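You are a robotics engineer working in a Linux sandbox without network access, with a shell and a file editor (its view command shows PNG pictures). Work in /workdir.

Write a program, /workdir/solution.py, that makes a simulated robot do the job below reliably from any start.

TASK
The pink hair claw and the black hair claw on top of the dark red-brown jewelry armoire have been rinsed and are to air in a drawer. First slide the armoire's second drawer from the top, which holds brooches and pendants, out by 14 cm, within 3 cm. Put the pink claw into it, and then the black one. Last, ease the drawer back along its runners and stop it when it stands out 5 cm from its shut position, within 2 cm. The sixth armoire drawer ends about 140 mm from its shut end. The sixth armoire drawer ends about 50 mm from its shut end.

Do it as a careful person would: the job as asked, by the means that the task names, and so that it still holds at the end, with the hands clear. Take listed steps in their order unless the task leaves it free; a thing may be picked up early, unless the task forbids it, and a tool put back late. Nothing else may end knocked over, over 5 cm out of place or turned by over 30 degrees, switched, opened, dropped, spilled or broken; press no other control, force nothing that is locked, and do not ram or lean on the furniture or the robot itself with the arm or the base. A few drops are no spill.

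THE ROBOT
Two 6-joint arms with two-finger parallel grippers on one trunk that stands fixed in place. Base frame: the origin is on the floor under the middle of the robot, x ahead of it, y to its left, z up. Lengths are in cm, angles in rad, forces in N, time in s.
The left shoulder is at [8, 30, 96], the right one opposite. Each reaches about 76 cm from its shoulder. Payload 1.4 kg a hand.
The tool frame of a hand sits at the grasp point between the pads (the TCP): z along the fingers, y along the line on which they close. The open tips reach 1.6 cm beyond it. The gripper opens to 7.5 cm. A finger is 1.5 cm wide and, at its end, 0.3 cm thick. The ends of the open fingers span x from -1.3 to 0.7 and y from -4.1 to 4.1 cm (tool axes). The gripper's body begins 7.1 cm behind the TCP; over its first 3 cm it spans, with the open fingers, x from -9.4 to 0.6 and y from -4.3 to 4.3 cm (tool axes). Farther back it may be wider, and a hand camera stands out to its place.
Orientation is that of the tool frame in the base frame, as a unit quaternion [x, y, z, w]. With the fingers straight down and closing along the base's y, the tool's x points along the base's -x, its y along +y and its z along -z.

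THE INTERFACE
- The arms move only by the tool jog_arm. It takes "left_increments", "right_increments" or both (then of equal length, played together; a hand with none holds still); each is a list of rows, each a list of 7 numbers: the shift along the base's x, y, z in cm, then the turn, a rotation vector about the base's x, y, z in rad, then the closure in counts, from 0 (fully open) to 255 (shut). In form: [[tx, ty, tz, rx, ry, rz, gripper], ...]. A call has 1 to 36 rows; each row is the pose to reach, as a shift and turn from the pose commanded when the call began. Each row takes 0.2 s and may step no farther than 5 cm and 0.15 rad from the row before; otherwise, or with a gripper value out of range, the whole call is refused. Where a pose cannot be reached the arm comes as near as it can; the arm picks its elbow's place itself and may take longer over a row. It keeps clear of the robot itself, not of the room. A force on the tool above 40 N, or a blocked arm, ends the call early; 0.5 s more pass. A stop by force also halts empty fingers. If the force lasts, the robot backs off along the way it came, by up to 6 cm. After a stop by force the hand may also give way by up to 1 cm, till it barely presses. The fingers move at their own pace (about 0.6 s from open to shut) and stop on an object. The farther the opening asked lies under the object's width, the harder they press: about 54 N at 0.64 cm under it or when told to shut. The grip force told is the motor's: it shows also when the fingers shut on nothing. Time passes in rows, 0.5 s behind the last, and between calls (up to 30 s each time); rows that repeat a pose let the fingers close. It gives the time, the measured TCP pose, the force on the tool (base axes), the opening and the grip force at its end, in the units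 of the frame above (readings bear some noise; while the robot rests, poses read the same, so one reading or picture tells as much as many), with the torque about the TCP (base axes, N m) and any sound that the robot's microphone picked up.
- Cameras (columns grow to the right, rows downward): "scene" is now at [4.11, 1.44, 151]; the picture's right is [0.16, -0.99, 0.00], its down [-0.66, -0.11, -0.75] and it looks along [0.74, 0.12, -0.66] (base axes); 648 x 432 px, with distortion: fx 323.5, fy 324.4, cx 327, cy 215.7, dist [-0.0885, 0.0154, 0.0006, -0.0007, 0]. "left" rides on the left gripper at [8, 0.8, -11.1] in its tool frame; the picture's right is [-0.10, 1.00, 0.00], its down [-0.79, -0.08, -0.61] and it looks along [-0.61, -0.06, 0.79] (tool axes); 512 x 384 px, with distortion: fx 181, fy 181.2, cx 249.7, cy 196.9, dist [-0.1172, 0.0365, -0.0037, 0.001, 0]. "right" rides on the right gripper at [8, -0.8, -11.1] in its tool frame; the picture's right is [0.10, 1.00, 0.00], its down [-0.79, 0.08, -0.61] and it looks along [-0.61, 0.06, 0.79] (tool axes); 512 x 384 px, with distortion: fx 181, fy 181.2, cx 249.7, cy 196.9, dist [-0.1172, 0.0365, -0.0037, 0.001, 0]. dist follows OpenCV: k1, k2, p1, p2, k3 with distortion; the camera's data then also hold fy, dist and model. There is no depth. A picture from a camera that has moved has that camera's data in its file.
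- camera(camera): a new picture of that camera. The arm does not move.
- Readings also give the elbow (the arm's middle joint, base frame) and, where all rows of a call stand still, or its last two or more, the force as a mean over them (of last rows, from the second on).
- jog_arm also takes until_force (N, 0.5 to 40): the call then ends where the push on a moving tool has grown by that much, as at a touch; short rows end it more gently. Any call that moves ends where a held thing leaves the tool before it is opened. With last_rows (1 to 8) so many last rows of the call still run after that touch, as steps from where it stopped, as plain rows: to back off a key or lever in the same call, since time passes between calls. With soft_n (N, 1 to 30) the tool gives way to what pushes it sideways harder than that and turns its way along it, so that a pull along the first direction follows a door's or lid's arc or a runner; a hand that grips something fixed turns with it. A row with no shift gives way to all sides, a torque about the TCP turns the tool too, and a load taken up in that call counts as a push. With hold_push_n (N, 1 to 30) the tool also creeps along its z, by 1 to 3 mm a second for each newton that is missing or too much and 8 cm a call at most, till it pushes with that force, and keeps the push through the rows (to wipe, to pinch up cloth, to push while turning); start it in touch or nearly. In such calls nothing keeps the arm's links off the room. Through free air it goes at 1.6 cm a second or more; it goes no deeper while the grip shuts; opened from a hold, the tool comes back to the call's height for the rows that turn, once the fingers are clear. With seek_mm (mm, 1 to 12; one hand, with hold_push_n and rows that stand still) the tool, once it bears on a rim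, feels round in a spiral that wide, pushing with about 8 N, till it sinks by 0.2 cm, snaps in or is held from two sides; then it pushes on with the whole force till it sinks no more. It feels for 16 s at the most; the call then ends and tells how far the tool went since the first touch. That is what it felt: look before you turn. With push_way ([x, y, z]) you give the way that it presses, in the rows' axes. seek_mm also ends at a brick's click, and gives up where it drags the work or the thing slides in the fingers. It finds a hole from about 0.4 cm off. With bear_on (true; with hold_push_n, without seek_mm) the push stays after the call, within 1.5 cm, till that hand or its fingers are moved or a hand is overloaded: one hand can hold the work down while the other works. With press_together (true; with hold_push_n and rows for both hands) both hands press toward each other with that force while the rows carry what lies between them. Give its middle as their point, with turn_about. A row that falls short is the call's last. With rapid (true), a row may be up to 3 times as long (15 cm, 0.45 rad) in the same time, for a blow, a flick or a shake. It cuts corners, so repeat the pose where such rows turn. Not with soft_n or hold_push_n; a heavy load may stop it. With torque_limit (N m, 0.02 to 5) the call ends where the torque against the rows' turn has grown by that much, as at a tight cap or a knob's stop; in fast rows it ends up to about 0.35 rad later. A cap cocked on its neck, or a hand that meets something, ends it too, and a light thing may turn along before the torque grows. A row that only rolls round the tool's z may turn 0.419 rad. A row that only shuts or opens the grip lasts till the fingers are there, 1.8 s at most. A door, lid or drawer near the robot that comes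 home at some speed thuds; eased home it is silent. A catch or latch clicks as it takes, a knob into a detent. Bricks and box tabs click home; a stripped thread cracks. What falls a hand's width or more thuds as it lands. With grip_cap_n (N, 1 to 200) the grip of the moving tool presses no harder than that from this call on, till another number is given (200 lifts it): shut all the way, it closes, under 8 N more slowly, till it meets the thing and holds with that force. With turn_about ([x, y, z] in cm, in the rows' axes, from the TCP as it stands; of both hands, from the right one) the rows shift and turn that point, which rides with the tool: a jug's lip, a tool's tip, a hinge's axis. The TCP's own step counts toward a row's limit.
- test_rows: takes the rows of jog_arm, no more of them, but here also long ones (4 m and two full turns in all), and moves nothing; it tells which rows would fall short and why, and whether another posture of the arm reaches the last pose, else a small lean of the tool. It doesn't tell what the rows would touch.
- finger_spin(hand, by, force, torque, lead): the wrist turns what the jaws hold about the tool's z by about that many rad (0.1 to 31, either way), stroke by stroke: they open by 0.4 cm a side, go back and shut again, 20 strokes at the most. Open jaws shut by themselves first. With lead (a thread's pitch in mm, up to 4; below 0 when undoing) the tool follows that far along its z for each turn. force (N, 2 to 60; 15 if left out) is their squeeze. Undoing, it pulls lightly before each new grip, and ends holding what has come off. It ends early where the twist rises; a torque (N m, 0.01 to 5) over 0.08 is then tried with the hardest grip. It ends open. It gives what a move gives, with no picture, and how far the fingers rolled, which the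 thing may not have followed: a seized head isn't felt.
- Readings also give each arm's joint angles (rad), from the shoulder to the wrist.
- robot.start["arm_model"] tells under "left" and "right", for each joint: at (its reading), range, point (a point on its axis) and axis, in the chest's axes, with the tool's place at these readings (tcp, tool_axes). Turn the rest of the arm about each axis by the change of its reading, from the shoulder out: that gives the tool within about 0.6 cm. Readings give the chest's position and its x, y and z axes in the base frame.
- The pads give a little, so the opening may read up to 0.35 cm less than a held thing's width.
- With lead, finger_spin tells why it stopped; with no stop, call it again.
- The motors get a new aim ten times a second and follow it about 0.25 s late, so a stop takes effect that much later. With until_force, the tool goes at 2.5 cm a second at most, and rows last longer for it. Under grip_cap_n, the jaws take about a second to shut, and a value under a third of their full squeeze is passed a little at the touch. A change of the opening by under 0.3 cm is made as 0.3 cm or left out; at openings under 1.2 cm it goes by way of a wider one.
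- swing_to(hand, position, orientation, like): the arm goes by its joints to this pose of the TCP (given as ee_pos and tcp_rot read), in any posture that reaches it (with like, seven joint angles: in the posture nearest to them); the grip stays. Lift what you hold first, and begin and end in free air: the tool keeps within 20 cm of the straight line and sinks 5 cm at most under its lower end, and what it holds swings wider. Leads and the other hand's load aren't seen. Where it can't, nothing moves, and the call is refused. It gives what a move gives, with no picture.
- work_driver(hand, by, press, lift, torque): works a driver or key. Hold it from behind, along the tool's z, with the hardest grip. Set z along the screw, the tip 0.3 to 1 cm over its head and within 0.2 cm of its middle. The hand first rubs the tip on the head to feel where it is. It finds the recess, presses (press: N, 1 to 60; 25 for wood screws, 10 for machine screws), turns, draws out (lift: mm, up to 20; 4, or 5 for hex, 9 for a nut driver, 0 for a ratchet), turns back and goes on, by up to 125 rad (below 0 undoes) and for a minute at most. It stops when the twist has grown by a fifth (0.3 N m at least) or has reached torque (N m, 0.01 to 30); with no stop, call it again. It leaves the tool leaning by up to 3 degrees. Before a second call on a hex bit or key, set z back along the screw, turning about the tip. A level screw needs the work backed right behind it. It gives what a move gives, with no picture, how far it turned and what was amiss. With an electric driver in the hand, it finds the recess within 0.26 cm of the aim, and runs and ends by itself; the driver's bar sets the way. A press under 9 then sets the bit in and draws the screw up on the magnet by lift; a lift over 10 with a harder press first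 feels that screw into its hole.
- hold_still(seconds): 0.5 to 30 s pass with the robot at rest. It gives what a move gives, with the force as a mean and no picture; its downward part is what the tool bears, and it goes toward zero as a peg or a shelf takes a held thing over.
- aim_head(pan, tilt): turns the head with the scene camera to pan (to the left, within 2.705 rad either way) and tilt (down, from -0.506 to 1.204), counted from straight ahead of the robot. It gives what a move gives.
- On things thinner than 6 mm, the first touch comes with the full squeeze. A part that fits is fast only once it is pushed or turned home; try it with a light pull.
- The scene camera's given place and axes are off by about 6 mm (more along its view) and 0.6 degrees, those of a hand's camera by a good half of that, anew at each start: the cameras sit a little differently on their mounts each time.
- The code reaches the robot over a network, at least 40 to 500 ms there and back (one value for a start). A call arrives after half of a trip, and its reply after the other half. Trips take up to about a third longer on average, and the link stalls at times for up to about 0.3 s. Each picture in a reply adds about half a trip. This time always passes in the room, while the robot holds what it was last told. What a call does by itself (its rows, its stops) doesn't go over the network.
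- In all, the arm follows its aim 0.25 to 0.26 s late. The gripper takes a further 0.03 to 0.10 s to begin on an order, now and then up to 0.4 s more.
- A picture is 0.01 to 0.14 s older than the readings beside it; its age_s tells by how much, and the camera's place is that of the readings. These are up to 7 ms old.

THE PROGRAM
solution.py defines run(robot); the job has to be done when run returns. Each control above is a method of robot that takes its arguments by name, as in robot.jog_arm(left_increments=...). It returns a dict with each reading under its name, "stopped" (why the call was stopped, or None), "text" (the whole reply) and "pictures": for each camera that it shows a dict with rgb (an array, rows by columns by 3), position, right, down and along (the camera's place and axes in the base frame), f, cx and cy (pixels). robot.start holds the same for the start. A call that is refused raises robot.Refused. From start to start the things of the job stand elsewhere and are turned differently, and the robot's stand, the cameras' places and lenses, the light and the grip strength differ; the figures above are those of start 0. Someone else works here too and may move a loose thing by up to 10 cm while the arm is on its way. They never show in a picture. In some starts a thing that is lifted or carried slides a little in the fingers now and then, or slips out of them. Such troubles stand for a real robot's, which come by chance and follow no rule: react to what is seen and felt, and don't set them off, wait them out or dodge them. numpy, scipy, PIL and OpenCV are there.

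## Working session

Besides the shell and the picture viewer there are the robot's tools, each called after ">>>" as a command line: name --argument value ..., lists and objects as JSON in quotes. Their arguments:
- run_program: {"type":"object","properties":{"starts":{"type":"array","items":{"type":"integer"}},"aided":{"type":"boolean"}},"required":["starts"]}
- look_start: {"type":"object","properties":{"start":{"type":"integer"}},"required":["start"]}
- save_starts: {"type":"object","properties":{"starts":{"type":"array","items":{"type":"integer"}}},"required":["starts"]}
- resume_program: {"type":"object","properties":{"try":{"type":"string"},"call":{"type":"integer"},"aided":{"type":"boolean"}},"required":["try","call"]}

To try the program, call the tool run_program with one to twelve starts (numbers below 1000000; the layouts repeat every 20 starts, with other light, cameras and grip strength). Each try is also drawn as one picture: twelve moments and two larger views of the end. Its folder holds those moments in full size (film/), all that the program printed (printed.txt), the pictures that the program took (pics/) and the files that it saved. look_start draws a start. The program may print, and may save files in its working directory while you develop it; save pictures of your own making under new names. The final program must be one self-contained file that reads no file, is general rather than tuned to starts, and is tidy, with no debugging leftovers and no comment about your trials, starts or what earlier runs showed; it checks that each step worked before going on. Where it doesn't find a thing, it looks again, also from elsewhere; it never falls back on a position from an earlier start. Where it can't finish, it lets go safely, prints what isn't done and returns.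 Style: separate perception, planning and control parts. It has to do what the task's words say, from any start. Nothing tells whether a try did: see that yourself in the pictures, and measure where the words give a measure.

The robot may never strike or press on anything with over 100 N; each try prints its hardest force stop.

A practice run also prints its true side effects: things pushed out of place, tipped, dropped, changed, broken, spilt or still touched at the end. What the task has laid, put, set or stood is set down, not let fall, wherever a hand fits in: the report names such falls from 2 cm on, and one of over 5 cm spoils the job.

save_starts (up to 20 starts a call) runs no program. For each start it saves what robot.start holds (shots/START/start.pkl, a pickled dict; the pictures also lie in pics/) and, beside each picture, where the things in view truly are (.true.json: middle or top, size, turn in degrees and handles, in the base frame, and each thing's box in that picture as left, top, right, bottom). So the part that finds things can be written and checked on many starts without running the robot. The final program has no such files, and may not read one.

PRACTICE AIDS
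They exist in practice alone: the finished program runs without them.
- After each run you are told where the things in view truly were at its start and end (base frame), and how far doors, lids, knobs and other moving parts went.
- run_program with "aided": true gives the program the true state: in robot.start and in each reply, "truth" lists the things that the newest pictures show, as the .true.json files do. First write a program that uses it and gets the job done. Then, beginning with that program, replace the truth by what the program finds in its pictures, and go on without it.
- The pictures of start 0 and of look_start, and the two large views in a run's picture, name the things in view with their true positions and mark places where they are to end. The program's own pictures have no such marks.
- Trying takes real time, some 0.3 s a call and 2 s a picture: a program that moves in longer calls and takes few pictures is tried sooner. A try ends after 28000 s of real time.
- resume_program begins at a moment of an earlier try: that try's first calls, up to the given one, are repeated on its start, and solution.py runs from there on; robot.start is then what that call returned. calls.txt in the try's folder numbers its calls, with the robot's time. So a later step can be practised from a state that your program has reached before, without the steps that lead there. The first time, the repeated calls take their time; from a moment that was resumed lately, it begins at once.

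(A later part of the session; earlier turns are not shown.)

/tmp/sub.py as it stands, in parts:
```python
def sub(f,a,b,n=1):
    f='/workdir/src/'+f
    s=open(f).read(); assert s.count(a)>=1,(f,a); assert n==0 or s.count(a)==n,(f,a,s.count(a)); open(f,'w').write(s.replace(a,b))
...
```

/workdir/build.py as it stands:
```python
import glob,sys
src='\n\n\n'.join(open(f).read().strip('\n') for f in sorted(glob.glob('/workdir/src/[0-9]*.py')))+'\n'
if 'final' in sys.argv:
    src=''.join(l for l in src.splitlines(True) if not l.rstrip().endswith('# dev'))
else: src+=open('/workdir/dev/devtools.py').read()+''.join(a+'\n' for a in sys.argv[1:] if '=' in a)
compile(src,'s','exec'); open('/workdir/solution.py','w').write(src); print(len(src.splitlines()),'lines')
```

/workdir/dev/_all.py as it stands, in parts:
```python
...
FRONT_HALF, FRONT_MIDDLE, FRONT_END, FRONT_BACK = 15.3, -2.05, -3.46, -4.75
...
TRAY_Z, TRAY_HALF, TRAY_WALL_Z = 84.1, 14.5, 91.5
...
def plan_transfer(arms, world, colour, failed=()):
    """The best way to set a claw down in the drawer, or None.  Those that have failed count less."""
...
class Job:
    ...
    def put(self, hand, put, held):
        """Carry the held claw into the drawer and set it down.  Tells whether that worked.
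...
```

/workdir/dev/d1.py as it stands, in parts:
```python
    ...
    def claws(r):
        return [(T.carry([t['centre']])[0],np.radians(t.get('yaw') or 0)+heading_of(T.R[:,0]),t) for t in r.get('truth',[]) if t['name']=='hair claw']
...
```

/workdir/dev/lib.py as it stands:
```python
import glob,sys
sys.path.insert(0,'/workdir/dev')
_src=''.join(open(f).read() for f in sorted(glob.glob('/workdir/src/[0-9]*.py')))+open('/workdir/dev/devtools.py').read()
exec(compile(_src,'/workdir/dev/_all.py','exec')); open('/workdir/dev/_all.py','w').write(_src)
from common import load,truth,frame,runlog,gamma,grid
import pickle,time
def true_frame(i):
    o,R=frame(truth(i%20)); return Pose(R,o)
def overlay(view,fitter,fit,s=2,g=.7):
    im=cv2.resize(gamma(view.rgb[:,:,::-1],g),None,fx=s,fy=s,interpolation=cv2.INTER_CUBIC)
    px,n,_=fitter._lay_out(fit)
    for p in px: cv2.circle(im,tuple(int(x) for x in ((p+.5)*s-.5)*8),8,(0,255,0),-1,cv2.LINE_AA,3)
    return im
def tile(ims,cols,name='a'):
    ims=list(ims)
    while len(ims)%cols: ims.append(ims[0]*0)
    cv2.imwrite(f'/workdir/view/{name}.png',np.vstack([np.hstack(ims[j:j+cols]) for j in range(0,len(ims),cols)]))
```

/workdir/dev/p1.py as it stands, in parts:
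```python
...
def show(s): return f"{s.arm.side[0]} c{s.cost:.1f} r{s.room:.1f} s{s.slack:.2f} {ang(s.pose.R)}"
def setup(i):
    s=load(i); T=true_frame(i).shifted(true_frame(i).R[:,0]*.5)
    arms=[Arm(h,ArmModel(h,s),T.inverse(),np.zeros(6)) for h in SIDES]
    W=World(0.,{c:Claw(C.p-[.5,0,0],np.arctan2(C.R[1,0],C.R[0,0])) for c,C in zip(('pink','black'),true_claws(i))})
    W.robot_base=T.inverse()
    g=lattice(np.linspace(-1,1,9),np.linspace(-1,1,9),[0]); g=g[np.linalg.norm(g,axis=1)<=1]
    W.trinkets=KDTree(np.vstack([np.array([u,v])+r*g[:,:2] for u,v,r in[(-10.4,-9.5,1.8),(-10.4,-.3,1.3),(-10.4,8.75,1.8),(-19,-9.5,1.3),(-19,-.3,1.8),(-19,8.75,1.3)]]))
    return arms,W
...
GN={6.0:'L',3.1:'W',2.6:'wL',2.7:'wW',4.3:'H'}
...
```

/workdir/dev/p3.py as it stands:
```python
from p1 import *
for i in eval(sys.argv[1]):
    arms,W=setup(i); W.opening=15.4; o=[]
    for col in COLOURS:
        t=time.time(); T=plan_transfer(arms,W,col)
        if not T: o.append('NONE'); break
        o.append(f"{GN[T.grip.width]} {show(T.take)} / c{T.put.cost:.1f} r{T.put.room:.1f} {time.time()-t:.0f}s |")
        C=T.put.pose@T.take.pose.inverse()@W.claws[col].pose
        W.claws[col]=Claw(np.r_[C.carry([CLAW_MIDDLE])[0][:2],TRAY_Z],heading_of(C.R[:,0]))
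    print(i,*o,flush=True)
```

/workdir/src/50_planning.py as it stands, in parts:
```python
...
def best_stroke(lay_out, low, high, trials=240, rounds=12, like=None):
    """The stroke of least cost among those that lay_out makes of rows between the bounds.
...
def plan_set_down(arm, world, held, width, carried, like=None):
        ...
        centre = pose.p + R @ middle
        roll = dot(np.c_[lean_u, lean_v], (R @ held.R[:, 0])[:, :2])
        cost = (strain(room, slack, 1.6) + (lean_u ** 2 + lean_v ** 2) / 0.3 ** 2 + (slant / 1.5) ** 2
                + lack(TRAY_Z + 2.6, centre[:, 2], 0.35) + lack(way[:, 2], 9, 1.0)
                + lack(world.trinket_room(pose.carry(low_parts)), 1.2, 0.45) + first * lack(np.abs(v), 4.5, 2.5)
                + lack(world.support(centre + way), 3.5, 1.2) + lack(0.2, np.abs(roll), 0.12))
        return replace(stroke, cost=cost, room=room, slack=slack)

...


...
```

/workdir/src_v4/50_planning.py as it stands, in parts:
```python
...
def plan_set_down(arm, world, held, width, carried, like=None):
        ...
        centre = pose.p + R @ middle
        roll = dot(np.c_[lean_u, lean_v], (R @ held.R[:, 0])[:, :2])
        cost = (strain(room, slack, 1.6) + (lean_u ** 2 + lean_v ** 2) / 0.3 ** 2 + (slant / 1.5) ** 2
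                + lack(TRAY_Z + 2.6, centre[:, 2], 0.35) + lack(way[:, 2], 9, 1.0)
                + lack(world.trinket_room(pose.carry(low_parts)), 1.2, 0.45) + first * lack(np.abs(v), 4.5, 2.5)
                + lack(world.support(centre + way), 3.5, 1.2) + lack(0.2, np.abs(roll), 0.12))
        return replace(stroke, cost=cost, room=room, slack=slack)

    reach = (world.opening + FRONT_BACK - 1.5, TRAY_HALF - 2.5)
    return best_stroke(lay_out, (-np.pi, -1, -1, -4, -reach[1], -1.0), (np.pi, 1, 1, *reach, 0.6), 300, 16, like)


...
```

```bash
cd /workdir; cat src/40_vision.py src/44_claws.py
```

```text
# ---------------------------------------------------------------- perception

class View:
    """A picture with its lens, and the camera's pose as the robot reads it."""
    BINS = 8

    def __init__(self, picture):
        self.rgb = np.asarray(picture["rgb"], np.float32)
        self.size = np.array(self.rgb.shape[1::-1])
        axes = np.column_stack([picture[name] for name in ("right", "down", "along")])
        self.read_pose = Pose(turn(turn_vector(axes)), np.array(picture["position"], float))
        self.focal = np.array([picture["f"], picture.get("fy", picture["f"])])
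        self.centre = np.array([picture["cx"], picture["cy"]])
        self.lens = np.array(picture.get("dist", np.zeros(5)), float)
        self.pose = None
        self.hidden = np.zeros(self.rgb.shape[:2], np.uint8)
        smooth = np.log(cv2.GaussianBlur(self.rgb, (0, 0), 0.6) + 10)
        self.light = smooth.mean(-1)
        self.red = smooth[..., 0] - smooth[..., 1]
        self.blue = smooth[..., 2] - smooth[..., 1]
        self.strength = self._edge_strength()

    def _edge_strength(self):
        """For each direction, how clearly an edge with that normal shows (0 to 1)."""
        y, x = np.mgrid[-5:6, -5:6]
        maps = []
        for angle in np.arange(self.BINS) * np.pi / self.BINS:
            across, along = x * np.cos(angle) + y * np.sin(angle), y * np.cos(angle) - x * np.sin(angle)
            kernel = across * np.exp(-across ** 2 / 1.1 - along ** 2 / 9)
            kernel = (kernel / np.sum(kernel * across)).astype(np.float32)
            slope = np.hypot(cv2.filter2D(self.light, -1, kernel) / 0.07,
                             cv2.filter2D(self.red, -1, kernel) / 0.04)
            maps.append(slope / (1 + slope))
        return np.array(maps)

    def project(self, points, pose=None):
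        """Pixels of the points; those far off the view's axis land outside the picture."""
        pose = pose or self.pose
        local = (points - pose.p[..., None, :]) @ pose.R
        flat = local[..., :2] / np.maximum(local[..., 2:], 0.05)
        flat *= np.minimum(1, 2.6 / np.maximum(np.linalg.norm(flat, axis=-1, keepdims=True), 1e-9))
        x, y = flat[..., 0], flat[..., 1]
        k1, k2, p1, p2, k3 = self.lens
        r2 = x * x + y * y
        gain = 1 + r2 * (k1 + r2 * (k2 + r2 * k3))
        bent = np.stack([x * gain + 2 * p1 * x * y + p2 * (r2 + 2 * x * x),
                         y * gain + p1 * (r2 + 2 * y * y) + 2 * p2 * x * y], -1)
        return bent * self.focal + self.centre

    def shows(self, pixels, border=3):
        """Which pixels lie in the picture and are not hidden by the robot."""
        column, row = np.moveaxis(np.clip(pixels, 0, self.size - 1).round().astype(int), -1, 0)
        inside = np.all((pixels >= border) & (pixels < self.size - border), -1)
        return inside & (self.hidden[row, column] == 0)

    def region(self, outline):
        """The pixels within a closed polyline."""
        mask = np.zeros_like(self.hidden)
        cv2.fillPoly(mask, [self.project(resample(outline, 0.5)[0]).round().astype(np.int32)], 1)
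        return mask > 0

    def hull(self, corners):
        """The pixels that a small convex body covers."""
        mask = np.zeros_like(self.hidden)
        cv2.fillConvexPoly(mask, cv2.convexHull(self.project(corners).round().astype(np.int32)), 1)
        return mask > 0

    def hide(self, hulls, pose, margin):
        """Mark convex bodies, widened by a margin in pixels, as hiding what is behind them."""
        for corners in hulls:
            outline = cv2.convexHull(self.project(corners, pose).round().astype(np.int32))
            cv2.fillConvexPoly(self.hidden, outline, 1)
            cv2.polylines(self.hidden, [outline], True, 1, 2 * margin + 1)


def sample(image, pixels):
    """Interpolated values of an image at an (n, m, 2) array of pixels."""
    return cv2.remap(image, pixels.astype(np.float32), None, cv2.INTER_LINEAR,
                     borderMode=cv2.BORDER_REPLICATE)


def sight_is_blocked(eye, points, boxes):
    rays = (points - eye)[:, None, :]
    cuts = (boxes[:, None] - eye).transpose(2, 1, 0, 3) / np.where(np.abs(rays) < 1e-9, 1e-9, rays)
    enter, leave = cuts.min(0).max(-1), cuts.max(0).min(-1)
    return np.any((enter < leave) & (enter < 1) & (leave > 0), -1)


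@dataclass
class Fit:
    """A camera's pose and the drawer's opening, with their covariance (shift, turn, opening)."""
    pose: Pose
    opening: float
    cover: np.ndarray
    support: float = 0.0
    count: int = 0

    def nudged(self, step):
        return replace(self, pose=self.pose.nudged(step), opening=self.opening + step[6])

    def step_to(self, other):
        return np.r_[self.pose.step_to(other.pose), other.opening - self.opening]


class EdgeFitter:
    """Finds a camera's pose by laying a model's edges on those of its picture."""
    SPACING = 4

    def __init__(self, view, edges, blockers=None):
        self.view, self.edges, self.blockers = view, edges, blockers
        self.random = np.random.default_rng(0)
        self.stack = view.strength.reshape(-1, view.size[0])

    def _lay_out(self, fit):
        """Pixels and normals of the visible edge points, and how the pixels move with the fit."""
        edges, view = self.edges, self.view
        points = edges.points + np.outer(edges.slides, OUT) * fit.opening
        graze = unit(np.cross(points - fit.pose.p, edges.tangents))
        points = points + graze * (edges.radius * np.sign(dot(graze, edges.outward)))[:, None]
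        pixels = view.project(points, fit.pose)
        run = view.project(points + 0.01 * edges.tangents, fit.pose) - pixels
        length = np.cumsum(np.linalg.norm(run, axis=1)) * Edges.STEP / 0.01
        seen = view.shows(pixels) & (np.diff(length // self.SPACING, prepend=0) > 0)
        if self.blockers:
            seen[seen] = ~sight_is_blocked(fit.pose.p, points[seen], self.blockers(fit.opening))
        points, pixels, run = points[seen], pixels[seen], unit(run[seen])
        moved = view.project(points, fit.pose.nudged(1e-4 * np.eye(6)))
        slid = view.project(points + 1e-4 * np.outer(edges.slides[seen], OUT), fit.pose)
        motion = (np.concatenate([moved, slid[None]]) - pixels) / 1e-4
        return pixels, np.c_[-run[:, 1], run[:, 0]], motion

    def _look_up(self, stack, pixels, normals):
        bins = np.round(np.arctan2(normals[:, 1], normals[:, 0]) / np.pi * View.BINS) % View.BINS
        pixels = np.clip(pixels, 0, self.view.size - 1) + np.outer(bins, (0, self.view.size[1]))
        return sample(stack, pixels)

    def _contrast(self, blur):
        """Edge strength, blurred, above that of its surroundings."""
        maps = [cv2.GaussianBlur(m, (0, 0), blur) - cv2.blur(m, (int(6 * blur) + 9,) * 2)
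                for m in self.view.strength]
        return (np.array(maps) * (self.view.hidden == 0)).reshape(self.stack.shape)

    def _search(self, prior, keep=4):
        """Some distinct rough fits, from random trials that narrow in on the best."""
        pixels, normals, motion = self._lay_out(prior)
        stride = max(1, len(pixels) // 200)
        pixels, normals, motion = pixels[::stride], normals[::stride], motion[:, ::stride]
        motion = np.tensordot(np.linalg.cholesky(prior.cover).T, motion, 1).astype(np.float32)
        sway = motion.reshape(7, -1) @ motion.reshape(7, -1).T / len(pixels)

        def rate(trials, stack):
            shown = self._look_up(stack, pixels + np.tensordot(trials, motion, 1), normals)
            return shown.mean(1) - 0.0015 * dot(trials, trials)

        stacks = {blur: self._contrast(blur) for blur in (3.0, 1.8, 1.0)}
        trials = self.random.normal(0, 1.15, (12000, 7))
        scores = rate(trials, stacks[3.0])
        found = []
        for _ in range(keep):
            best = trials[np.argmax(scores)]
            scores[dot((trials - best) @ sway, trials - best) < 7 ** 2] = -np.inf
            for blur in (3.0, 3.0, 1.8, 1.8, 1.0):
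                spread = np.linalg.cholesky(np.linalg.inv(sway / (0.7 * blur) ** 2 + 2 * np.eye(7)))
                near = best + self.random.normal(size=(600, 7)) @ spread.T
                best = near[np.argsort(rate(near, stacks[blur]))[-12:]].mean(0)
            found.append(prior.nudged(np.linalg.cholesky(prior.cover) @ best))
        return found, stacks[1.0]

    def _settle(self, fit, prior):
        """Pull each edge point to the nearest clear edge, by robust least squares."""
        trust = np.linalg.inv(prior.cover)
        offsets = np.arange(-4, 4.01, 0.25)
        for reach in (2.5, 2.0, 1.6, 1.3, 1.0, 1.0):
            pixels, normals, motion = self._lay_out(fit)
            if len(pixels) < 20:
                return replace(prior, support=0.0, count=0)
            profiles = self._look_up(self.stack, pixels + offsets[:, None, None] * normals, normals)
            peaks = (profiles >= np.roll(profiles, 1, 0)) & (profiles >= np.roll(profiles, -1, 0))
            peaks[[0, -1]] = False
            pull = peaks * profiles ** 2 * np.exp(-0.5 * (offsets[:, None] / reach) ** 2)
            misses, weights = offsets[pull.argmax(0)], pull.max(0)
            slopes = dot(motion, normals).T
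            information = slopes.T @ (slopes * weights[:, None])
            step = np.linalg.solve(information + trust,
                                   slopes.T @ (weights * misses) + trust @ fit.step_to(prior))
            fit = fit.nudged(step)
        return replace(fit, cover=np.linalg.inv(information / 4 + trust),
                       support=float(np.mean(weights > 0.12)), count=len(pixels))

    def fit(self, prior):
        if len(self._lay_out(prior)[0]) < 20:
            return replace(prior, support=0.0, count=0)
        guesses, contrast = self._search(prior)

        def merit(fit):
            if not fit.count:
                return -np.inf
            pixels, normals, _ = self._lay_out(fit)
            off = prior.step_to(fit)
            return (self._look_up(contrast, pixels[None], normals).mean()
                    - 0.0015 * off @ np.linalg.solve(prior.cover, off))

        return max((self._settle(guess, prior) for guess in guesses), key=merit)


def pivot_cover(lever, shift, spin):
    """Covariance of a pose that may shift, and turn about a point `lever` away from it."""
    spread = np.eye(6)
    spread[:3, 3:] = np.cross(np.eye(3), -np.asarray(lever)).T
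    return spread @ np.diag(np.r_[np.ones(3) * shift, np.ones(3) * spin] ** 2) @ spread.T


def with_opening(cover, opening_doubt):
    full = np.eye(7) * opening_doubt ** 2
    full[:6, :6] = cover
    return full


def rough_armoire_poses(view, count=3):
    """Likely poses of the armoire in the base frame, from its red top as seen from the head."""
    xs, ys = np.arange(0.0, 140), np.arange(-120.0, 120)
    plane = lattice(xs, ys, [TOP_Z])
    pixels = view.project(plane, view.read_pose).reshape(len(xs), len(ys), 2)
    wood = ramp(view.red - np.median(view.red), 0.25, 0.45) * ramp(view.light - np.median(view.light), -0.75, -0.45)
    chart = sample(wood.astype(np.float32), pixels) * view.shows(pixels)
    middle = np.r_[(RIM.min(0) + RIM.max(0)) / 2, TOP_Z]
    in_reach = np.linalg.norm(plane[:, :2], axis=1) < 105
    found = []
    for yaw in np.radians(np.arange(90, 271, 3)):
        spin = turn(yaw * UP)
        shape = np.zeros((81, 81), np.float32)
        outline = (lid_outline() - middle[:2]) @ spin[:2, :2].T + 40
        cv2.fillPoly(shape, [outline[:, ::-1].round().astype(np.int32)], 1)
        border = cv2.dilate(shape, np.ones((9, 9))) - shape
        scores = cv2.filter2D(chart, -1, shape / shape.sum() - border / border.sum()).ravel()
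        scores *= in_reach & (unit(plane * [1, 1, 0]) @ spin[:, 0] < -0.5)
        found.append((scores.max(), level_pose(plane[scores.argmax()] - spin @ middle, yaw)))
    poses = []
    for score, pose in sorted(found, key=lambda pair: -pair[0]):
        if score > 0.3 and all(np.linalg.norm(pose.step_to(other) * [1, 1, 1, 30, 30, 30]) > 6 for other in poses):
            poses.append(pose)
    return poses[:count]


class ClawFinder:
    """Finds claws on a level surface by laying their outline on maps of evidence for each colour.

    Evidence runs from 0 (something else) to 1 (the claw); `known` marks where it counts.
    Each kind of surface sets the match that is enough, and the odds of the ways a claw may rest."""
    PIXELS_PER_CM = 12
    ENOUGH_MATCH = {}
    REST_ODDS = {}

    def __init__(self, view, low, high, evidence, known):
        self.view, self.low, self.high = view, np.array(low), np.array(high)
        self.maps = {colour: (np.dstack([values - 0.4, np.ones_like(values)]) * known[colour][..., None])
                     .astype(np.float32) for colour, values in evidence.items()}

    def _cover(self, colour, poses):
        """For each pose, within the claw's outline: the summed evidence, the known area, the area."""
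        view = self.view
        pixels = view.project(poses.carry(np.vstack([*CLAW_BARS, *CLAW_WINGS, *CLAW_TEETH])))
        corner = np.clip(pixels.min((0, 1)), -50, view.size).astype(int) - 4
        size = np.clip(pixels.max((0, 1)), corner + 1, view.size + 50).astype(int) - corner + 8
        scale = view.focal[0] / max(3.0, (poses.p.mean(0) - view.pose.p) @ view.pose.R[:, 2])
        zoom = self.PIXELS_PER_CM / scale
        patch = cv2.warpAffine(self.maps[colour], np.c_[np.eye(2), -corner] * zoom, (size * zoom).astype(int))
        results = []
        for points in ((pixels - corner) * zoom).round().astype(np.int32):
            mask = np.zeros(patch.shape[:2], np.uint8)
            for slab in points[:32].reshape(4, 8, 2):
                cv2.fillConvexPoly(mask, cv2.convexHull(slab), 1)
            cv2.polylines(mask, points[32:].reshape(-1, 4, 2), False, 1, int(TOOTH_THICKNESS * self.PIXELS_PER_CM))
            results.append(np.r_[cv2.mean(patch, mask)[:2], 1] * max(1, cv2.countNonZero(mask)))
        return np.transpose(results) / self.PIXELS_PER_CM ** 2

    def _rated(self, colour, claw):
        (total,), (known,), (area,) = self._cover(colour, claw.pose[None])
        return replace(claw, match=total / max(known, 0.5 * area) / 0.6, shown=known / area), total

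    def _fit(self, colour, spot, rest):
        def cost(rows):
            return -self._cover(colour, level_pose(spot + rows * [1, 1, 0], rows[:, 2]) @ CLAW_RESTS[rest])[0]

        half_turns = 1 if rest in ("upright", "upside down") else 2
        best, _ = minimise(cost, (-2.5, -2.5, -0.4), (2.5, 2.5, half_turns * np.pi + 0.4), 70, 9)
        return self._rated(colour, Claw(spot + best * [1, 1, 0], best[2], rest))

    def _likely_spots(self, colour, count):
        us, vs = (np.arange(low - 5, high + 5, 0.5) for low, high in zip(self.low[:2], self.high[:2]))
        places = lattice(us, vs, [self.low[2]]).reshape(len(us), len(vs), 3)
        pixels = self.view.project(places + 1.6 * UP)
        chart = sample(self.maps[colour], pixels)[..., 0] * self.view.shows(pixels)
        chart = cv2.GaussianBlur(chart, (0, 0), 2.5) - 0.3 * cv2.GaussianBlur(chart + 0.4, (0, 0), 9)
        chart[np.any((places < self.low) | (places > self.high), -1)] = -1
        for _ in range(count):
            row, column = np.unravel_index(chart.argmax(), chart.shape)
            if chart[row, column] > -0.05:
                yield places[row, column]
            cv2.circle(chart, (int(column), int(row)), 12, -1, -1)

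    def find(self, colour):
        """The claw of that colour, or None if it doesn't show on the surface."""
        found = []
        for spot in self._likely_spots(colour, 2):
            fits = [self._fit(colour, spot, rest) for rest in self.REST_ODDS]
            note("   rests", [(f[0].rest[-5:], round(f[1], 1), round(f[0].match, 2)) for f in fits])  # dev
            found.append(max(fits, key=lambda fit: fit[1] * abs(fit[0].match) * self.REST_ODDS[fit[0].rest])[0])
        best = max(found, key=lambda claw: claw.match, default=None)
        note("  found", colour, [(c.spot.round(1), round(c.yaw, 2), c.rest, round(c.match, 2), round(c.shown, 2)) for c in found])  # dev
        return best if best and best.match > self.ENOUGH_MATCH[colour] else None

    def refine(self, colour, claw, reach):
        """The claw, moved by up to `reach` cm (also in height) to where this view has it."""
        sight = unit(claw.spot + CLAW_MIDDLE - self.view.pose.p)

        def cost(rows):
            poses = level_pose(claw.spot + rows[:, :3], claw.yaw + rows[:, 3]) @ CLAW_RESTS[claw.rest]
            doubt = 0.02 * dot(rows[:, :2], rows[:, :2]) + 0.12 * (rows[:, :3] @ sight) ** 2 + 0.2 * rows[:, 3] ** 2
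            return doubt * (1.6 / reach) ** 2 + 0.1 * rows[:, 2] ** 2 - self._cover(colour, poses)[0] / area

        area = self._cover(colour, claw.pose[None])[2, 0]
        bounds = np.array([reach, reach, 1.0, 0.25 * reach])
        best, _ = minimise(cost, -bounds, bounds, 60, 10, [np.zeros(4)])
        return self._rated(colour, Claw(claw.spot + best[:3], claw.yaw + best[3], claw.rest))[0]


class TopFinder(ClawFinder):
    """Finds claws against the red wood of the top.  Where little wood shows, `wood` gives its colour."""
    ENOUGH_MATCH = {"pink": 0.6, "black": 0.45}
    REST_ODDS = {"upright": 1.0, "on its side": 0.7, "upside down": 0.6}

    def __init__(self, view, wood=None):
        on_top = view.region(np.c_[RIM, np.full(len(RIM), TOP_Z)])
        unhidden = view.hidden == 0
        channels = np.stack([view.light, view.red, view.blue], -1)
        bare = on_top & unhidden & (view.red > 0.35)
        self.wood = np.median(channels[bare], 0) if wood is None or bare.sum() > 200 else wood
        light, red, blue = np.moveaxis(channels - self.wood, -1, 0)
        rosy = ramp(blue + 0.38 * red + 0.1 * light, 0.08, 0.22)
        pink = ramp(blue + 0.08 * light, 0.17, 0.28) * ramp(red, -0.47, -0.35)
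        dark = ramp(-red - 0.35 * light, 0.17, 0.47) * (1 - rosy) * ramp(blue, -0.1, 0.05)
        glare = ramp(-red, 0.38, 0.5) * ramp(blue, 0.05, 0.15)
        black = np.where(on_top, np.maximum(dark, 0.7 * glare), 0.8 * dark)
        telling = on_top | (dark < 0.4)
        if view.pose.p[2] < TOP_Z + 15:
            # From low down the wood is glossy, and the claws stand against what lies behind the top.
            rim = resample(np.c_[RIM, np.full(len(RIM), TOP_Z)], 1.0)[0]
            telling |= view.hull(np.vstack([rim, rim + 5 * UP]))
            pink = rosy
        pink = pink * ramp(blue, 0.48, 0.38)
        super().__init__(view, (-36, -22, TOP_Z), (-1.5, 22, TOP_Z), {"pink": pink, "black": black},
                         {"pink": unhidden, "black": unhidden & telling})


class TrayFinder(ClawFinder):
    """Finds claws and trinkets against the pink velvet of the open drawer."""
    ENOUGH_MATCH = {"pink": 0.2, "black": 0.25}
    REST_ODDS = {"upright": 1.0, "on its side": 0.85, "upside down": 0.75, "on its end": 0.75, "leaning": 0.75}

    def __init__(self, view, opening):
        front, rim_z = opening + FRONT_BACK, FRONTS[DRAWER][1]
        mouth = lattice((FRONT_MIDDLE, front), (-TRAY_HALF, TRAY_HALF), [rim_z])[[0, 1, 3, 2, 0]]
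        lid = np.c_[lid_outline(), np.full(len(RIM), RIM_Z)]
        inside = view.region(mouth) & ~view.region(lid) & ~view.hull(lattice(*np.transpose(TOP_KNOB_BOX)))
        inside &= view.hidden == 0
        smooth = np.log(cv2.GaussianBlur(view.rgb, (0, 0), 0.9) + 3)
        channels = np.dstack([view.light, smooth[..., ::2] - smooth[..., 1:2]])
        light, red, blue = np.moveaxis(channels - (np.median(channels[inside], 0) if inside.any() else 0), -1, 0)
        claw_pixels = 2 * int(4 * view.focal[0] / max(10.0, view.pose.p[2] - TRAY_Z)) + 1
        velvet_light = cv2.medianBlur(np.uint8(np.clip(128 + 40 * light * inside, 0, 255)), claw_pixels) / 40 - 3.2
        shade = np.minimum(velvet_light - light, 0.9)
        pink = ramp(blue, 0.015, 0.06) * ramp(blue, 0.26, 0.18) * ramp(np.abs(red), 0.3, 0.2) * ramp(light, -1.1, -0.7)
        black = ramp(0.2 * shade - red, 0.11, 0.27) * ramp(np.abs(blue), 0.25, 0.15) * ramp(shade, -0.4, 0)
        self.odd = inside & (np.hypot(red, blue) > 0.18) & (light > -1.0)
        super().__init__(view, (-7, 1.5 - TRAY_HALF, TRAY_Z), (front - 1.5, TRAY_HALF - 1.5, TRAY_Z),
                         {"pink": pink, "black": black}, {"pink": inside, "black": inside})

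    def trinkets(self):
        """Places (u, v) on the drawer's floor that something other than velvet takes up."""
        us, vs = np.arange(self.low[0], self.high[0] + 1.5, 0.3), np.arange(self.low[1], self.high[1], 0.3)
        places = lattice(us, vs, [TRAY_Z + 0.4]).reshape(len(us), len(vs), 3)
        pixels = self.view.project(places)
        chart = (sample(self.odd.astype(np.uint8), pixels) > 0) & self.view.shows(pixels)
        return places[cv2.morphologyEx(chart.astype(np.uint8), cv2.MORPH_OPEN, np.ones((3, 3))) > 0, :2]
```

```bash
cd /workdir/dev; export OMP_NUM_THREADS=1 OPENBLAS_NUM_THREADS=1; cat cl.py | head -40; python3 - <<'E'
from sub import *
sub('50_planning.py','''    reach = (world.opening + FRONT_BACK - 1.5, TRAY_HALF - 2.5)
    return best_stroke(lay_out, (-np.pi, -1, -1, -4, -reach[1], -1.0), (np.pi, 1, 1, *reach, 0.6), 300, 16, like)
''','''    front, side = world.opening + FRONT_BACK - 1.5, TRAY_HALF - 2.5
    strokes = [best_stroke(lay_out, (-np.pi, -1, -1, -4, low, -1.0), (np.pi, 1, 1, front, high, 0.6), 220, 16, like)
               for low, high in [(-side, 0), (0, side)]]
    return min(strokes, key=lambda stroke: stroke.cost)
''')
E
cd ..; python3 build.py; cd dev; (python3 p3.py "range(0,10)" > /tmp/a.txt &  python3 p3.py "range(10,20)" > /tmp/b.txt; wait); cat /tmp/a.txt /tmp/b.txt
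```

```text
from lib import *
def true_claws(i):
    T=true_frame(i); out=[]
    for t in truth(i%20):
        if t['name']=='hair claw':
            y=np.radians(t['yaw']); a=np.array([np.cos(y),np.sin(y),0]); w=np.array([-a[1],a[0],0])
            c=np.array(t['centre'])-w*0.8; c[2]=103.1
            out.append(T.inverse()@level_pose(c,y))
    return out
def views():
    out=[]
    for pic,cam,r,start,(R,p),l in pickle.load(open('/workdir/view/fits.pkl','rb')):
        v=View(pic); v.pose=Pose(R,p); out.append((v,cam,r,start,l))
    return out
1819 lines
0 W l c2.5 r0.6 s0.12 p54 az177 y-0 / c2.0 r1.3 7s | L r c2.0 r0.7 s0.12 p48 az-115 y0 / c5.3 r1.1 5s |
1 L l c3.4 r0.7 s0.12 p67 az175 y0 / c8.2 r0.8 2s | L l c4.4 r0.7 s0.11 p73 az180 y-0 / c9.5 r0.4 4s |
2 W l c5.1 r0.6 s0.11 p77 az-125 y0 / c7.4 r1.2 4s | W r c3.3 r0.6 s0.11 p49 az-74 y0 / c3.5 r1.1 6s |
3 W r c10.1 r0.5 s0.05 p52 az-116 y-1 / c1.3 r1.3 4s | L r c1.9 r0.7 s0.12 p46 az-116 y-0 / c4.2 r0.8 3s |
4 wW r c22.1 r0.5 s0.07 p61 az-134 y-10 / c0.4 r1.5 3s | L r c2.0 r0.7 s0.12 p47 az-168 y-0 / c3.5 r1.0 3s |
5 L r c6.2 r0.6 s0.08 p53 az-112 y-7 / c1.5 r1.2 5s | L r c1.9 r0.7 s0.21 p45 az176 y0 / c3.7 r0.8 3s |
6 L r c4.6 r0.6 s0.10 p51 az-119 y-2 / c2.0 r1.2 3s | W r c1.5 r0.6 s0.12 p33 az-117 y0 / c4.6 r1.0 5s |
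7 W l c2.1 r0.6 s0.12 p46 az170 y0 / c1.4 r1.3 3s | L l c2.5 r0.7 s0.12 p57 az122 y0 / c4.0 r0.9 9s |
8 W r c3.5 r0.6 s0.12 p66 az-168 y-0 / c4.4 r1.2 8s | W r c1.2 r0.6 s0.12 p26 az-127 y-0 / c4.2 r1.2 5s |
9 W r c21.2 r0.1 s0.03 p84 az-169 y-4 / c7.3 r1.1 4s | L r c2.1 r0.7 s0.12 p51 az-133 y0 / c4.2 r0.9 3s |
10 W l c1.9 r0.6 s0.12 p41 az-180 y-0 / c1.2 r1.2 3s | W l c2.4 r0.6 s0.12 p52 az159 y-0 / c4.9 r1.3 4s |
11 W r c2.2 r0.6 s0.12 p48 az-134 y-0 / c2.3 r1.2 4s | L r c2.5 r0.6 s0.12 p52 az175 y2 / c4.1 r0.9 8s |
12 L r c1.7 r0.7 s0.12 p39 az-125 y-0 / c4.2 r0.9 3s | W r c2.4 r0.6 s0.12 p52 az-142 y-0 / c2.6 r1.1 4s |
13 L r c1.6 r0.7 s0.13 p28 az-150 y0 / c4.7 r1.0 4s | W r c2.2 r0.6 s0.11 p49 az-110 y-0 / c5.5 r1.0 4s |
14 W r c3.9 r0.6 s0.11 p71 az-149 y-0 / c6.2 r1.4 4s | L r c4.9 r0.6 s0.10 p51 az-159 y5 / c2.3 r1.0 3s |
15 W r c2.8 r0.6 s0.12 p58 az-177 y0 / c4.9 r1.0 2s | W r c2.2 r0.6 s0.12 p48 az-143 y0 / c4.2 r0.9 2s |
16 W l c2.3 r0.6 s0.12 p51 az156 y0 / c1.8 r1.2 2s | L l c1.9 r0.7 s0.15 p43 az145 y-0 / c3.9 r1.2 3s |
17 L r c4.2 r0.7 s0.11 p68 az-125 y0 / c8.1 r0.6 2s | L r c1.9 r0.7 s0.12 p45 az-159 y-0 / c5.1 r0.8 3s |
18 L l c1.9 r0.7 s0.12 p46 az-175 y0 / c3.1 r1.0 3s | W l c2.7 r0.6 s0.12 p58 az179 y0 / c2.5 r1.2 3s |
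19 L l c2.2 r0.6 s0.12 p52 az175 y-0 / c3.3 r1.0 7s | W l c3.5 r0.6 s0.12 p67 az-165 y0 / c4.4 r1.2 13s |
```

```bash
cd /workdir; cat src/46_locator.py; ls runs | tail -30; grep -h -i "offs" runs/025_start1529/notes.txt | head -20
```

```text
class Locator:
    """Keeps track of where the armoire stands and of how far the joints are off their readings.

    The state is the armoire's x, y and yaw in the base frame, then six offsets for each arm."""
    OFFSET_DOUBT = np.array([0.02, 0.025, 0.03, 0.04, 0.04, 0.04])
    ENOUGH_SUPPORT = 0.5

    def __init__(self, start):
        self.edges = armoire_edges()
        self.models = {side: ArmModel(side, start) for side in SIDES}
        self.slots = {side: np.arange(6) + 3 + 6 * index for index, side in enumerate(SIDES)}
        self.state = np.zeros(15)
        self.cover = np.diag(np.r_[0.9, 0.9, 0.01, self.OFFSET_DOUBT, self.OFFSET_DOUBT] ** 2)
        self.last_joints = {}
        self.read_mounts, self.mounts = {}, {}
        for side in SIDES:
            view = View(start["pictures"][side])
            self.read_mounts[side] = read_tool(start, side).inverse() @ view.read_pose
            prior = Fit(self.read_mounts[side], 0.0, with_opening(pivot_cover((0, 0, 0), 0.3, 0.005), 0.01))
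            fit = EdgeFitter(view, open_gripper_edges(side)).fit(prior)
            self.mounts[side] = fit.pose if fit.support > self.ENOUGH_SUPPORT else prior.pose
            note("mount", side, prior.step_to(fit)[:3], fit.support)  # dev

    def base(self, state=None):
        """The robot's base frame as seen from the armoire."""
        x, y, yaw = (self.state if state is None else state)[:3]
        return level_pose((x, y, 0), yaw).inverse()

    def arm(self, side, state=None):
        state = self.state if state is None else state
        return Arm(side, self.models[side], self.base(state), state[self.slots[side]])

    def scene_view(self, picture, tools):
        """A view from the head, with the arms (at these poses of the tools) marked as hiding things."""
        view = View(picture)
        cube = lattice(*[(-5, 5)] * 3)
        for side, model in self.models.items():
            tool = tools[side]
            joints = model.forward(model.inverse(tool)[0])[1]
            links = [np.vstack([a + cube, b + cube]) for a, b in zip(joints[:-1], joints[1:])]
            hand = [tool.carry(hull) for hull in hand_hulls(FULL_GAP)]
            view.hide(links + hand + [tool.carry(self.mounts[side].p + cube / 3)], view.read_pose, 6)
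        return view

    def discover(self, view):
        """Search a view from the head for the armoire.  Tells whether it was found."""
        fitter, fits = EdgeFitter(view, self.edges, sight_blockers), []
        for rough in rough_armoire_poses(view):
            camera = rough.inverse() @ view.read_pose
            cover = pivot_cover((-18, 0, TOP_Z) - camera.p, (1.8, 1.8, 0.8), (0.014, 0.014, 0.06))
            fits.append(fitter.fit(Fit(camera, 0.0, with_opening(cover, 0.3))))
        note("discover", [(round(fit.support, 2), fit.count) for fit in fits])  # dev
        fit = max(fits, key=lambda fit: fit.support, default=None)
        if not fit or fit.support < self.ENOUGH_SUPPORT + 0.1:
            return False
        view.pose = fit.pose
        found = view.read_pose @ fit.pose.inverse()
        self.state[:3] = *found.carry([(0, 0, 95)])[0, :2], heading_of(found.R[:, 0])
        return True

    def fit_scene_view(self, view, opening, doubt):
        """Place a view from the head.  Gives the drawer's opening, or None if the armoire doesn't show."""
        camera = self.base() @ view.read_pose
        cover = pivot_cover((0, 0, 0), 0.6, 0.008) + pivot_cover((0, 0, 95) - camera.p, 0.6, 0.005)
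        fit = EdgeFitter(view, self.edges, sight_blockers).fit(Fit(camera, opening, with_opening(cover, doubt)))
        note("scene", fit.support, fit.count, "opening", fit.opening, np.sqrt(fit.cover[6, 6]))  # dev
        keep("scene", view, fit)  # dev
        view.pose = fit.pose
        return fit.opening if fit.support > self.ENOUGH_SUPPORT else None

    def hand_view(self, picture, side, gap, held=None):
        view = View(picture)
        hulls = hand_hulls(gap) + ([held.carry(CLAW_CORNERS)] if held else [])
        view.hide(hulls, self.mounts[side], 3)
        return view

    def fit_hand_view(self, view, side, opening, doubt):
        """Place a view from a hand and learn from it.  Gives the drawer's opening, or None."""
        q = self.models[side].inverse(view.read_pose @ self.read_mounts[side].inverse())[0]
        slots = self.slots[side]
        travel = np.abs(q - self.last_joints.get(side, q))
        self.cover[slots, slots] += 0.003 ** 2 + (0.016 * np.tanh(np.linalg.norm(travel) / 0.5)) ** 2
        self.last_joints[side] = q

        def camera(state):
            return self.arm(side, state).forward(q)[0] @ self.mounts[side]

        expected = camera(self.state)
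        slopes = np.array([expected.step_to(camera(self.state + 1e-4 * step)) for step in np.eye(15)]).T / 1e-4
        cover = slopes @ self.cover @ slopes.T + pivot_cover((0, 0, 0), 0.05, 0.001)
        fit = EdgeFitter(view, self.edges, sight_blockers).fit(Fit(expected, opening, with_opening(cover, doubt)))
        keep(side, view, fit, q=q, state=self.state.copy())  # dev
        before = self.arm(side).forward(q)[0]  # dev
        if fit.support < self.ENOUGH_SUPPORT or fit.count < 40:
            note("hand fit refused", fit.support, fit.count)  # dev
            view.pose = expected
            return None
        gain = self.cover @ slopes.T @ np.linalg.inv(cover)
        self.state += gain @ expected.step_to(fit.pose)
        self.cover -= gain @ (cover - fit.cover[:6, :6]) @ gain.T
        view.pose = camera(self.state)
        note("hand", side, fit.support, fit.count, "tcp moved", before.step_to(self.arm(side).forward(q)[0]) * [1, 1, 1, 57, 57, 57], "opening", fit.opening, "dq", self.state[slots] * 57.3)  # dev
        return fit.opening
020_start37
020_start38
020_start39
021_start113
021_start13
021_start207
021_start342
021_start451
021_start568
021_start679
021_start784
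022_start207
023_start1058
023_start1121
023_start1200
023_start1314
023_start207
023_start816
023_start930
024_start1401
024_start1417
024_start1438
024_start1459
024_start1463
024_start816
025_start1200
025_start1401
025_start1504
025_start1529
025_start207
```

```bash
cd /workdir; grep -h "MOVED" <(cd dev; export OMP_NUM_THREADS=1 OPENBLAS_NUM_THREADS=1; python3 sum.py 02) | cut -c1-260
```

```text
Traceback (most recent call last):
  File "/workdir/dev/sum.py", line 4, in <module>
    N=open(d+'/notes.txt').read().splitlines(); L=pickle.load(open(d+'/log.pkl','rb')); i=int(d.split('start')[1]); T=true_frame(i).inverse()
      ~~~~^^^^^^^^^^^^^^^^
FileNotFoundError: [Errno 2] No such file or directory: '/workdir/runs/022_start207/notes.txt'
```

```bash
cd /workdir/dev; export OMP_NUM_THREADS=1 OPENBLAS_NUM_THREADS=1; for p in 019 020 021 023 024 025; do python3 sum.py $p 2>&1 | cut -c1-230; done
```

```text
019_start27 knobs 2 takes 2 touch 2 refused 0 reach 0 38:grip3.1 45:rel z86.8>86.2 64:grip6.0 72:rel z87.2>86.2
019_start28 knobs 2 takes 2 touch 0 refused 0 reach 0 35:grip6.2 43:rel z86.9>86.2 59:grip3.1 67:rel z87.4>86.2
019_start31 knobs 2 takes 2 touch 0 refused 0 reach 0 35:grip3.2 46:rel z87.1>87.0 63:grip3.2 74:rel z87.6>87.0
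019_start32 knobs 2 takes 2 touch 1 refused 0 reach 0 37:grip6.0 45:rel z87.0>86.2 63:grip3.2 72:rel z87.1>86.2
019_start34 knobs 2 takes 2 touch 4 refused 0 reach 0 41:grip3.3 50:rel z87.3>86.2 70:grip6.2 81:rel z86.7>86.2
019_start41 knobs 2 takes 2 touch 2 refused 0 reach 0 34:grip2.7 42:rel z87.0>86.2 60:grip2.7 68:rel z87.3>86.2
020_start30 knobs 2 takes 2 touch 0 refused 0 reach 0 35:grip3.2 42:rel z86.6>86.2 61:grip3.2 71:rel z87.1>86.2
020_start33 knobs 2 takes 2 touch 0 refused 0 reach 0 36:grip2.7 45:rel z86.7>86.2 62:grip3.2 73:rel z87.4>87.0
020_start35 knobs 2 takes 2 touch 0 refused 0 reach 0 38:grip3.2 49:rel z87.2>86.2 64:grip3.2 72:rel z87.5>86.2
020_start36 knobs 2 takes 2 touch 1 refused 0 reach 1 38:grip3.1 46:rel z86.9>86.2 63:grip6.0 71:rel z86.9>86.2
020_start37 knobs 2 takes 2 touch 4 refused 0 reach 0 36:grip5.9 48:rel z86.7>86.2 67:grip6.0 75:rel z87.3>86.2
020_start38 knobs 2 takes 2 touch 2 refused 0 reach 0 35:grip6.0 43:rel z86.7>86.2 63:grip3.2 71:rel z87.1>86.2
020_start39 knobs 2 takes 2 touch 0 refused 0 reach 0 37:grip6.0 45:rel z86.8>86.2 61:grip2.8 69:rel z87.5>86.2
021_start113 knobs 2 takes 3 touch 0 refused 0 reach 0 36:grip2.7 40:SLIP 57:grip1.3 57:thud 67:rel z87.1>86.2 83:grip3.2 92:rel z87.1>86.2
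021_start13 knobs 2 takes 2 touch 1 refused 0 reach 0 35:grip6.0 46:rel z87.3>86.2 63:grip3.1 75:rel z87.3>86.9
021_start207 knobs 2 takes 2 touch 0 refused 0 reach 4 36:grip3.2 44:rel z87.3>86.2 60:grip6.0 71:rel z87.3>86.2
021_start342 knobs 2 takes 2 touch 2 refused 0 reach 0 36:grip3.2 44:rel z87.5>87.0 64:grip2.7 72:rel z86.9>86.2
021_start451 knobs 2 takes 2 touch 0 refused 0 reach 0 37:grip3.2 46:rel z86.8>86.2 63:grip3.2 71:rel z87.5>86.2
021_start568 knobs 2 takes 2 touch 0 refused 0 reach 0 35:grip2.7 43:rel z86.6>86.2 59:grip3.2 66:rel z87.3>86.2
021_start679 knobs 2 takes 2 touch 3 refused 0 reach 0 37:grip3.1 45:rel z87.2>86.2 66:grip3.2 74:rel z87.7>86.2
021_start784 knobs 2 takes 2 touch 1 refused 0 reach 0 37:grip1.3 37:thud 45:rel z87.1>86.2 62:grip6.0 72:rel z87.0>86.2
023_start1058 knobs 2 takes 2 touch 1 refused 0 reach 0 35:grip6.0 43:rel z86.9>86.2 60:grip3.2 68:rel z87.4>86.2
023_start1121 knobs 2 takes 2 touch 3 refused 0 reach 0 37:grip2.7 45:rel z87.1>86.2 62:grip2.8 70:rel z87.3>86.2
023_start1200 knobs 2 takes 3 touch 1 refused 2 reach 0 37:grip6.0 45:rel z87.2>86.2 65:grip2.7 67:SLIP 67:thud 83:grip4.2 90:rel z85.8>84.8
023_start1314 knobs 2 takes 2 touch 3 refused 0 reach 0 36:grip3.2 47:rel z87.5>86.2 66:grip6.1 76:rel z87.2>86.2
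023_start207 knobs 2 takes 3 touch 3 refused 0 reach 0 36:grip3.2 37:thud 69:rel z86.3>86.2 88:grip3.2 97:rel z87.1>86.2 117:grip3.2 126:rel z87.4>86.2
023_start816 knobs 2 takes 3 touch 3 refused 0 reach 0 41:grip3.4 43:rel z105.2>105.2 61:grip3.1 68:rel z88.6>86.2 84:grip2.7 92:rel z86.5>86.2 42:MOVED[-13. -19.] 61:MOVED[-15. -18.]
023_start930 knobs 2 takes 2 touch 1 refused 0 reach 0 35:grip3.2 46:rel z86.7>86.2 62:grip3.1 69:rel z87.1>86.2
024_start1401 knobs 2 takes 8 touch 12 refused 0 reach 2 38:grip6.0 49:rel z87.4>86.2 71:grip3.2 74:rel z108.8>105.2 160:grip2.7 171:rel z87.6>86.2
024_start1417 knobs 2 takes 2 touch 2 refused 0 reach 0 35:grip6.0 46:rel z86.8>86.2 63:grip6.0 71:rel z87.1>86.2
024_start1438 knobs 2 takes 2 touch 3 refused 0 reach 1 40:grip6.0 47:rel z87.2>86.2 65:grip3.1 76:rel z87.1>86.8
024_start1459 knobs 2 takes 2 touch 2 refused 0 reach 0 36:grip6.0 45:rel z87.0>86.2 60:grip6.0 69:rel z87.6>86.6
024_start1463 knobs 2 takes 2 touch 3 refused 0 reach 0 37:grip3.1 45:rel z86.7>86.2 61:grip6.0 72:rel z87.4>86.2
024_start816 knobs 2 takes 2 touch 0 refused 0 reach 0 35:grip3.2 45:rel z87.1>86.2 62:grip6.0 70:rel z87.3>86.2
025_start1200 knobs 2 takes 2 touch 0 refused 0 reach 0 35:grip3.1 47:rel z86.9>86.2 64:grip6.0 72:rel z87.1>86.2
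025_start1401 knobs 2 takes 2 touch 1 refused 0 reach 0 36:grip6.0 44:rel z87.5>86.2 66:grip5.9 77:rel z87.7>86.2
025_start1504 knobs 2 takes 2 touch 3 refused 0 reach 0 36:grip1.3 36:thud 44:rel z86.5>86.2 61:grip6.0 70:rel z87.2>86.2
025_start1529 knobs 2 takes 2 touch 1 refused 0 reach 0 42:grip3.2 51:rel z88.0>86.2 68:grip6.0 79:rel z87.5>86.6 40:MOVED[-8. -2.]
025_start207 knobs 2 takes 3 touch 2 refused 0 reach 0 36:grip3.2 45:rel z86.9>86.2 62:grip6.0 63:SLIP 64:rel z105.2>105.2 80:grip3.2 89:rel z87.2>86.2
```

```bash
cd /workdir/dev; export OMP_NUM_THREADS=1 OPENBLAS_NUM_THREADS=1; cat > mc.py <<'E'
from p1 import *
rng=np.random.default_rng(int(sys.argv[3]) if len(sys.argv)>3 else 0)
for i in eval(sys.argv[1]):
  for k in range(int(sys.argv[2])):
    arms,W=setup(i); W.opening=15.4
    sd=np.array([0.015,0.02,0.025,0.03,0.03,0.03])
    arms=[replace(a,offsets=rng.normal(0,sd)) for a in arms]
    for c in W.claws.values(): c.spot=c.spot+np.r_[rng.normal(0,.3,2),0]; c.yaw+=rng.normal(0,.07)
    T=plan_transfer(arms,W,'pink')
    print(i,k,'NONE' if not T else f"{GN[T.grip.width]} {show(T.take)} / c{T.put.cost:.1f} r{T.put.room:.1f}",flush=True)
E
(python3 mc.py "[9]" 30 > /tmp/a.txt & python3 mc.py "[4,3]" 15 > /tmp/b.txt; wait); cat /tmp/a.txt /tmp/b.txt
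```

```text
9 0 NONE
9 1 W r c19.5 r0.1 s0.03 p84 az-170 y-3 / c9.2 r1.1
9 2 wW r c25.4 r0.2 s0.06 p78 az-159 y1 / c3.4 r1.2
9 3 wW r c26.3 r0.2 s0.04 p78 az-160 y0 / c3.1 r1.4
9 4 wW r c33.0 r0.1 s0.03 p80 az-164 y12 / c3.5 r1.4
9 5 wW r c34.4 r0.2 s0.04 p85 az-170 y16 / c5.1 r1.3
9 6 wW r c28.7 r0.2 s0.03 p79 az-160 y2 / c3.0 r1.4
9 7 wW r c34.8 r0.2 s0.07 p80 az-164 y19 / c3.5 r1.4
9 8 W r c17.7 r0.2 s0.06 p88 az-176 y-0 / c8.9 r1.3
9 9 wW r c30.1 r0.2 s0.03 p79 az-160 y5 / c3.1 r1.4
9 10 wW r c27.0 r0.2 s0.05 p80 az-161 y5 / c3.6 r1.4
9 11 wW r c28.5 r0.2 s0.04 p79 az-161 y4 / c3.1 r1.4
9 12 W r c14.6 r0.2 s0.07 p82 az-166 y-0 / c9.3 r1.2
9 13 wW r c31.6 r0.2 s0.03 p76 az-158 y7 / c2.1 r1.4
9 14 wW r c32.1 r0.2 s0.03 p79 az-161 y4 / c2.9 r1.4
9 15 wW r c33.1 r0.1 s0.04 p79 az-159 y9 / c3.0 r1.4
9 16 W r c17.8 r0.2 s0.05 p89 az-176 y0 / c9.5 r1.3
9 17 wW r c35.4 r0.1 s0.03 p77 az-158 y10 / c2.2 r1.4
9 18 wW r c31.2 r0.1 s0.03 p79 az-159 y5 / c3.0 r1.4
9 19 W r c14.1 r0.2 s0.06 p84 az-168 y-0 / c9.7 r1.3
9 20 wW r c27.2 r0.2 s0.06 p79 az-160 y5 / c3.1 r1.4
9 21 W r c17.4 r0.2 s0.04 p82 az-167 y-3 / c7.0 r1.1
9 22 wW r c28.8 r0.2 s0.06 p79 az-160 y11 / c3.2 r1.4
9 23 W r c16.6 r0.2 s0.04 p80 az-165 y-0 / c8.6 r1.3
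9 24 wW r c26.2 r0.2 s0.06 p79 az-159 y4 / c3.1 r1.4
9 25 NONE
9 26 wW r c28.4 r0.2 s0.04 p79 az-161 y3 / c3.0 r1.4
9 27 NONE
9 28 W r c21.4 r0.2 s0.03 p90 az-180 y0 / c9.3 r1.2
9 29 wW r c29.2 r0.2 s0.04 p79 az-159 y6 / c3.0 r1.4
4 0 wW r c23.6 r0.5 s0.06 p62 az-139 y-9 / c0.4 r1.5
4 1 wW r c22.8 r0.4 s0.07 p62 az-135 y-10 / c0.3 r1.4
4 2 W r c19.3 r0.2 s0.03 p53 az-137 y-1 / c1.9 r1.3
4 3 W r c20.0 r0.2 s0.03 p53 az-136 y-1 / c1.1 r1.3
4 4 wW r c23.5 r0.5 s0.07 p62 az-135 y-9 / c0.3 r1.4
4 5 wW r c23.4 r0.4 s0.06 p62 az-132 y-12 / c0.4 r1.6
4 6 W r c20.9 r0.2 s0.03 p54 az-138 y-3 / c1.0 r1.3
4 7 wW r c24.7 r0.4 s0.08 p62 az-138 y-8 / c0.4 r1.4
4 8 wW r c21.1 r0.5 s0.07 p61 az-136 y-9 / c0.7 r1.5
4 9 W r c20.4 r0.2 s0.03 p54 az-140 y-3 / c1.0 r1.3
4 10 wW r c21.1 r0.5 s0.07 p61 az-134 y-9 / c0.5 r1.4
4 11 W r c19.3 r0.2 s0.03 p53 az-139 y-1 / c1.1 r1.3
4 12 wW r c22.4 r0.4 s0.06 p62 az-135 y-10 / c0.3 r1.6
4 13 W r c20.5 r0.2 s0.03 p54 az-139 y-2 / c1.0 r1.3
4 14 wW r c21.2 r0.5 s0.07 p61 az-135 y-9 / c0.4 r1.6
3 0 W r c9.0 r0.4 s0.07 p52 az-119 y-2 / c1.3 r1.2
3 1 W r c10.1 r0.5 s0.05 p52 az-116 y-2 / c3.3 r1.0
3 2 W r c10.9 r0.4 s0.05 p52 az-114 y-2 / c1.0 r1.2
3 3 W r c12.0 r0.4 s0.07 p52 az-112 y-2 / c1.0 r1.3
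3 4 W r c8.9 r0.5 s0.06 p52 az-115 y-1 / c4.8 r1.4
3 5 W r c8.2 r0.4 s0.08 p52 az-114 y-2 / c2.7 r1.2
3 6 W r c9.8 r0.5 s0.06 p52 az-116 y-1 / c4.8 r0.9
3 7 W r c10.3 r0.5 s0.05 p52 az-117 y-0 / c1.1 r1.3
3 8 W r c11.7 r0.5 s0.04 p51 az-114 y-0 / c2.2 r1.2
3 9 W r c8.6 r0.4 s0.07 p52 az-114 y-2 / c2.8 r1.1
3 10 W r c11.1 r0.5 s0.05 p52 az-114 y-2 / c1.3 r1.3
3 11 W r c8.7 r0.4 s0.08 p52 az-113 y-2 / c1.3 r1.3
3 12 W r c12.3 r0.5 s0.04 p52 az-114 y-1 / c1.2 r1.3
3 13 W r c7.2 r0.5 s0.07 p52 az-116 y-2 / c1.5 r1.2
3 14 W r c9.1 r0.4 s0.07 p52 az-116 y-2 / c3.2 r1.1
```

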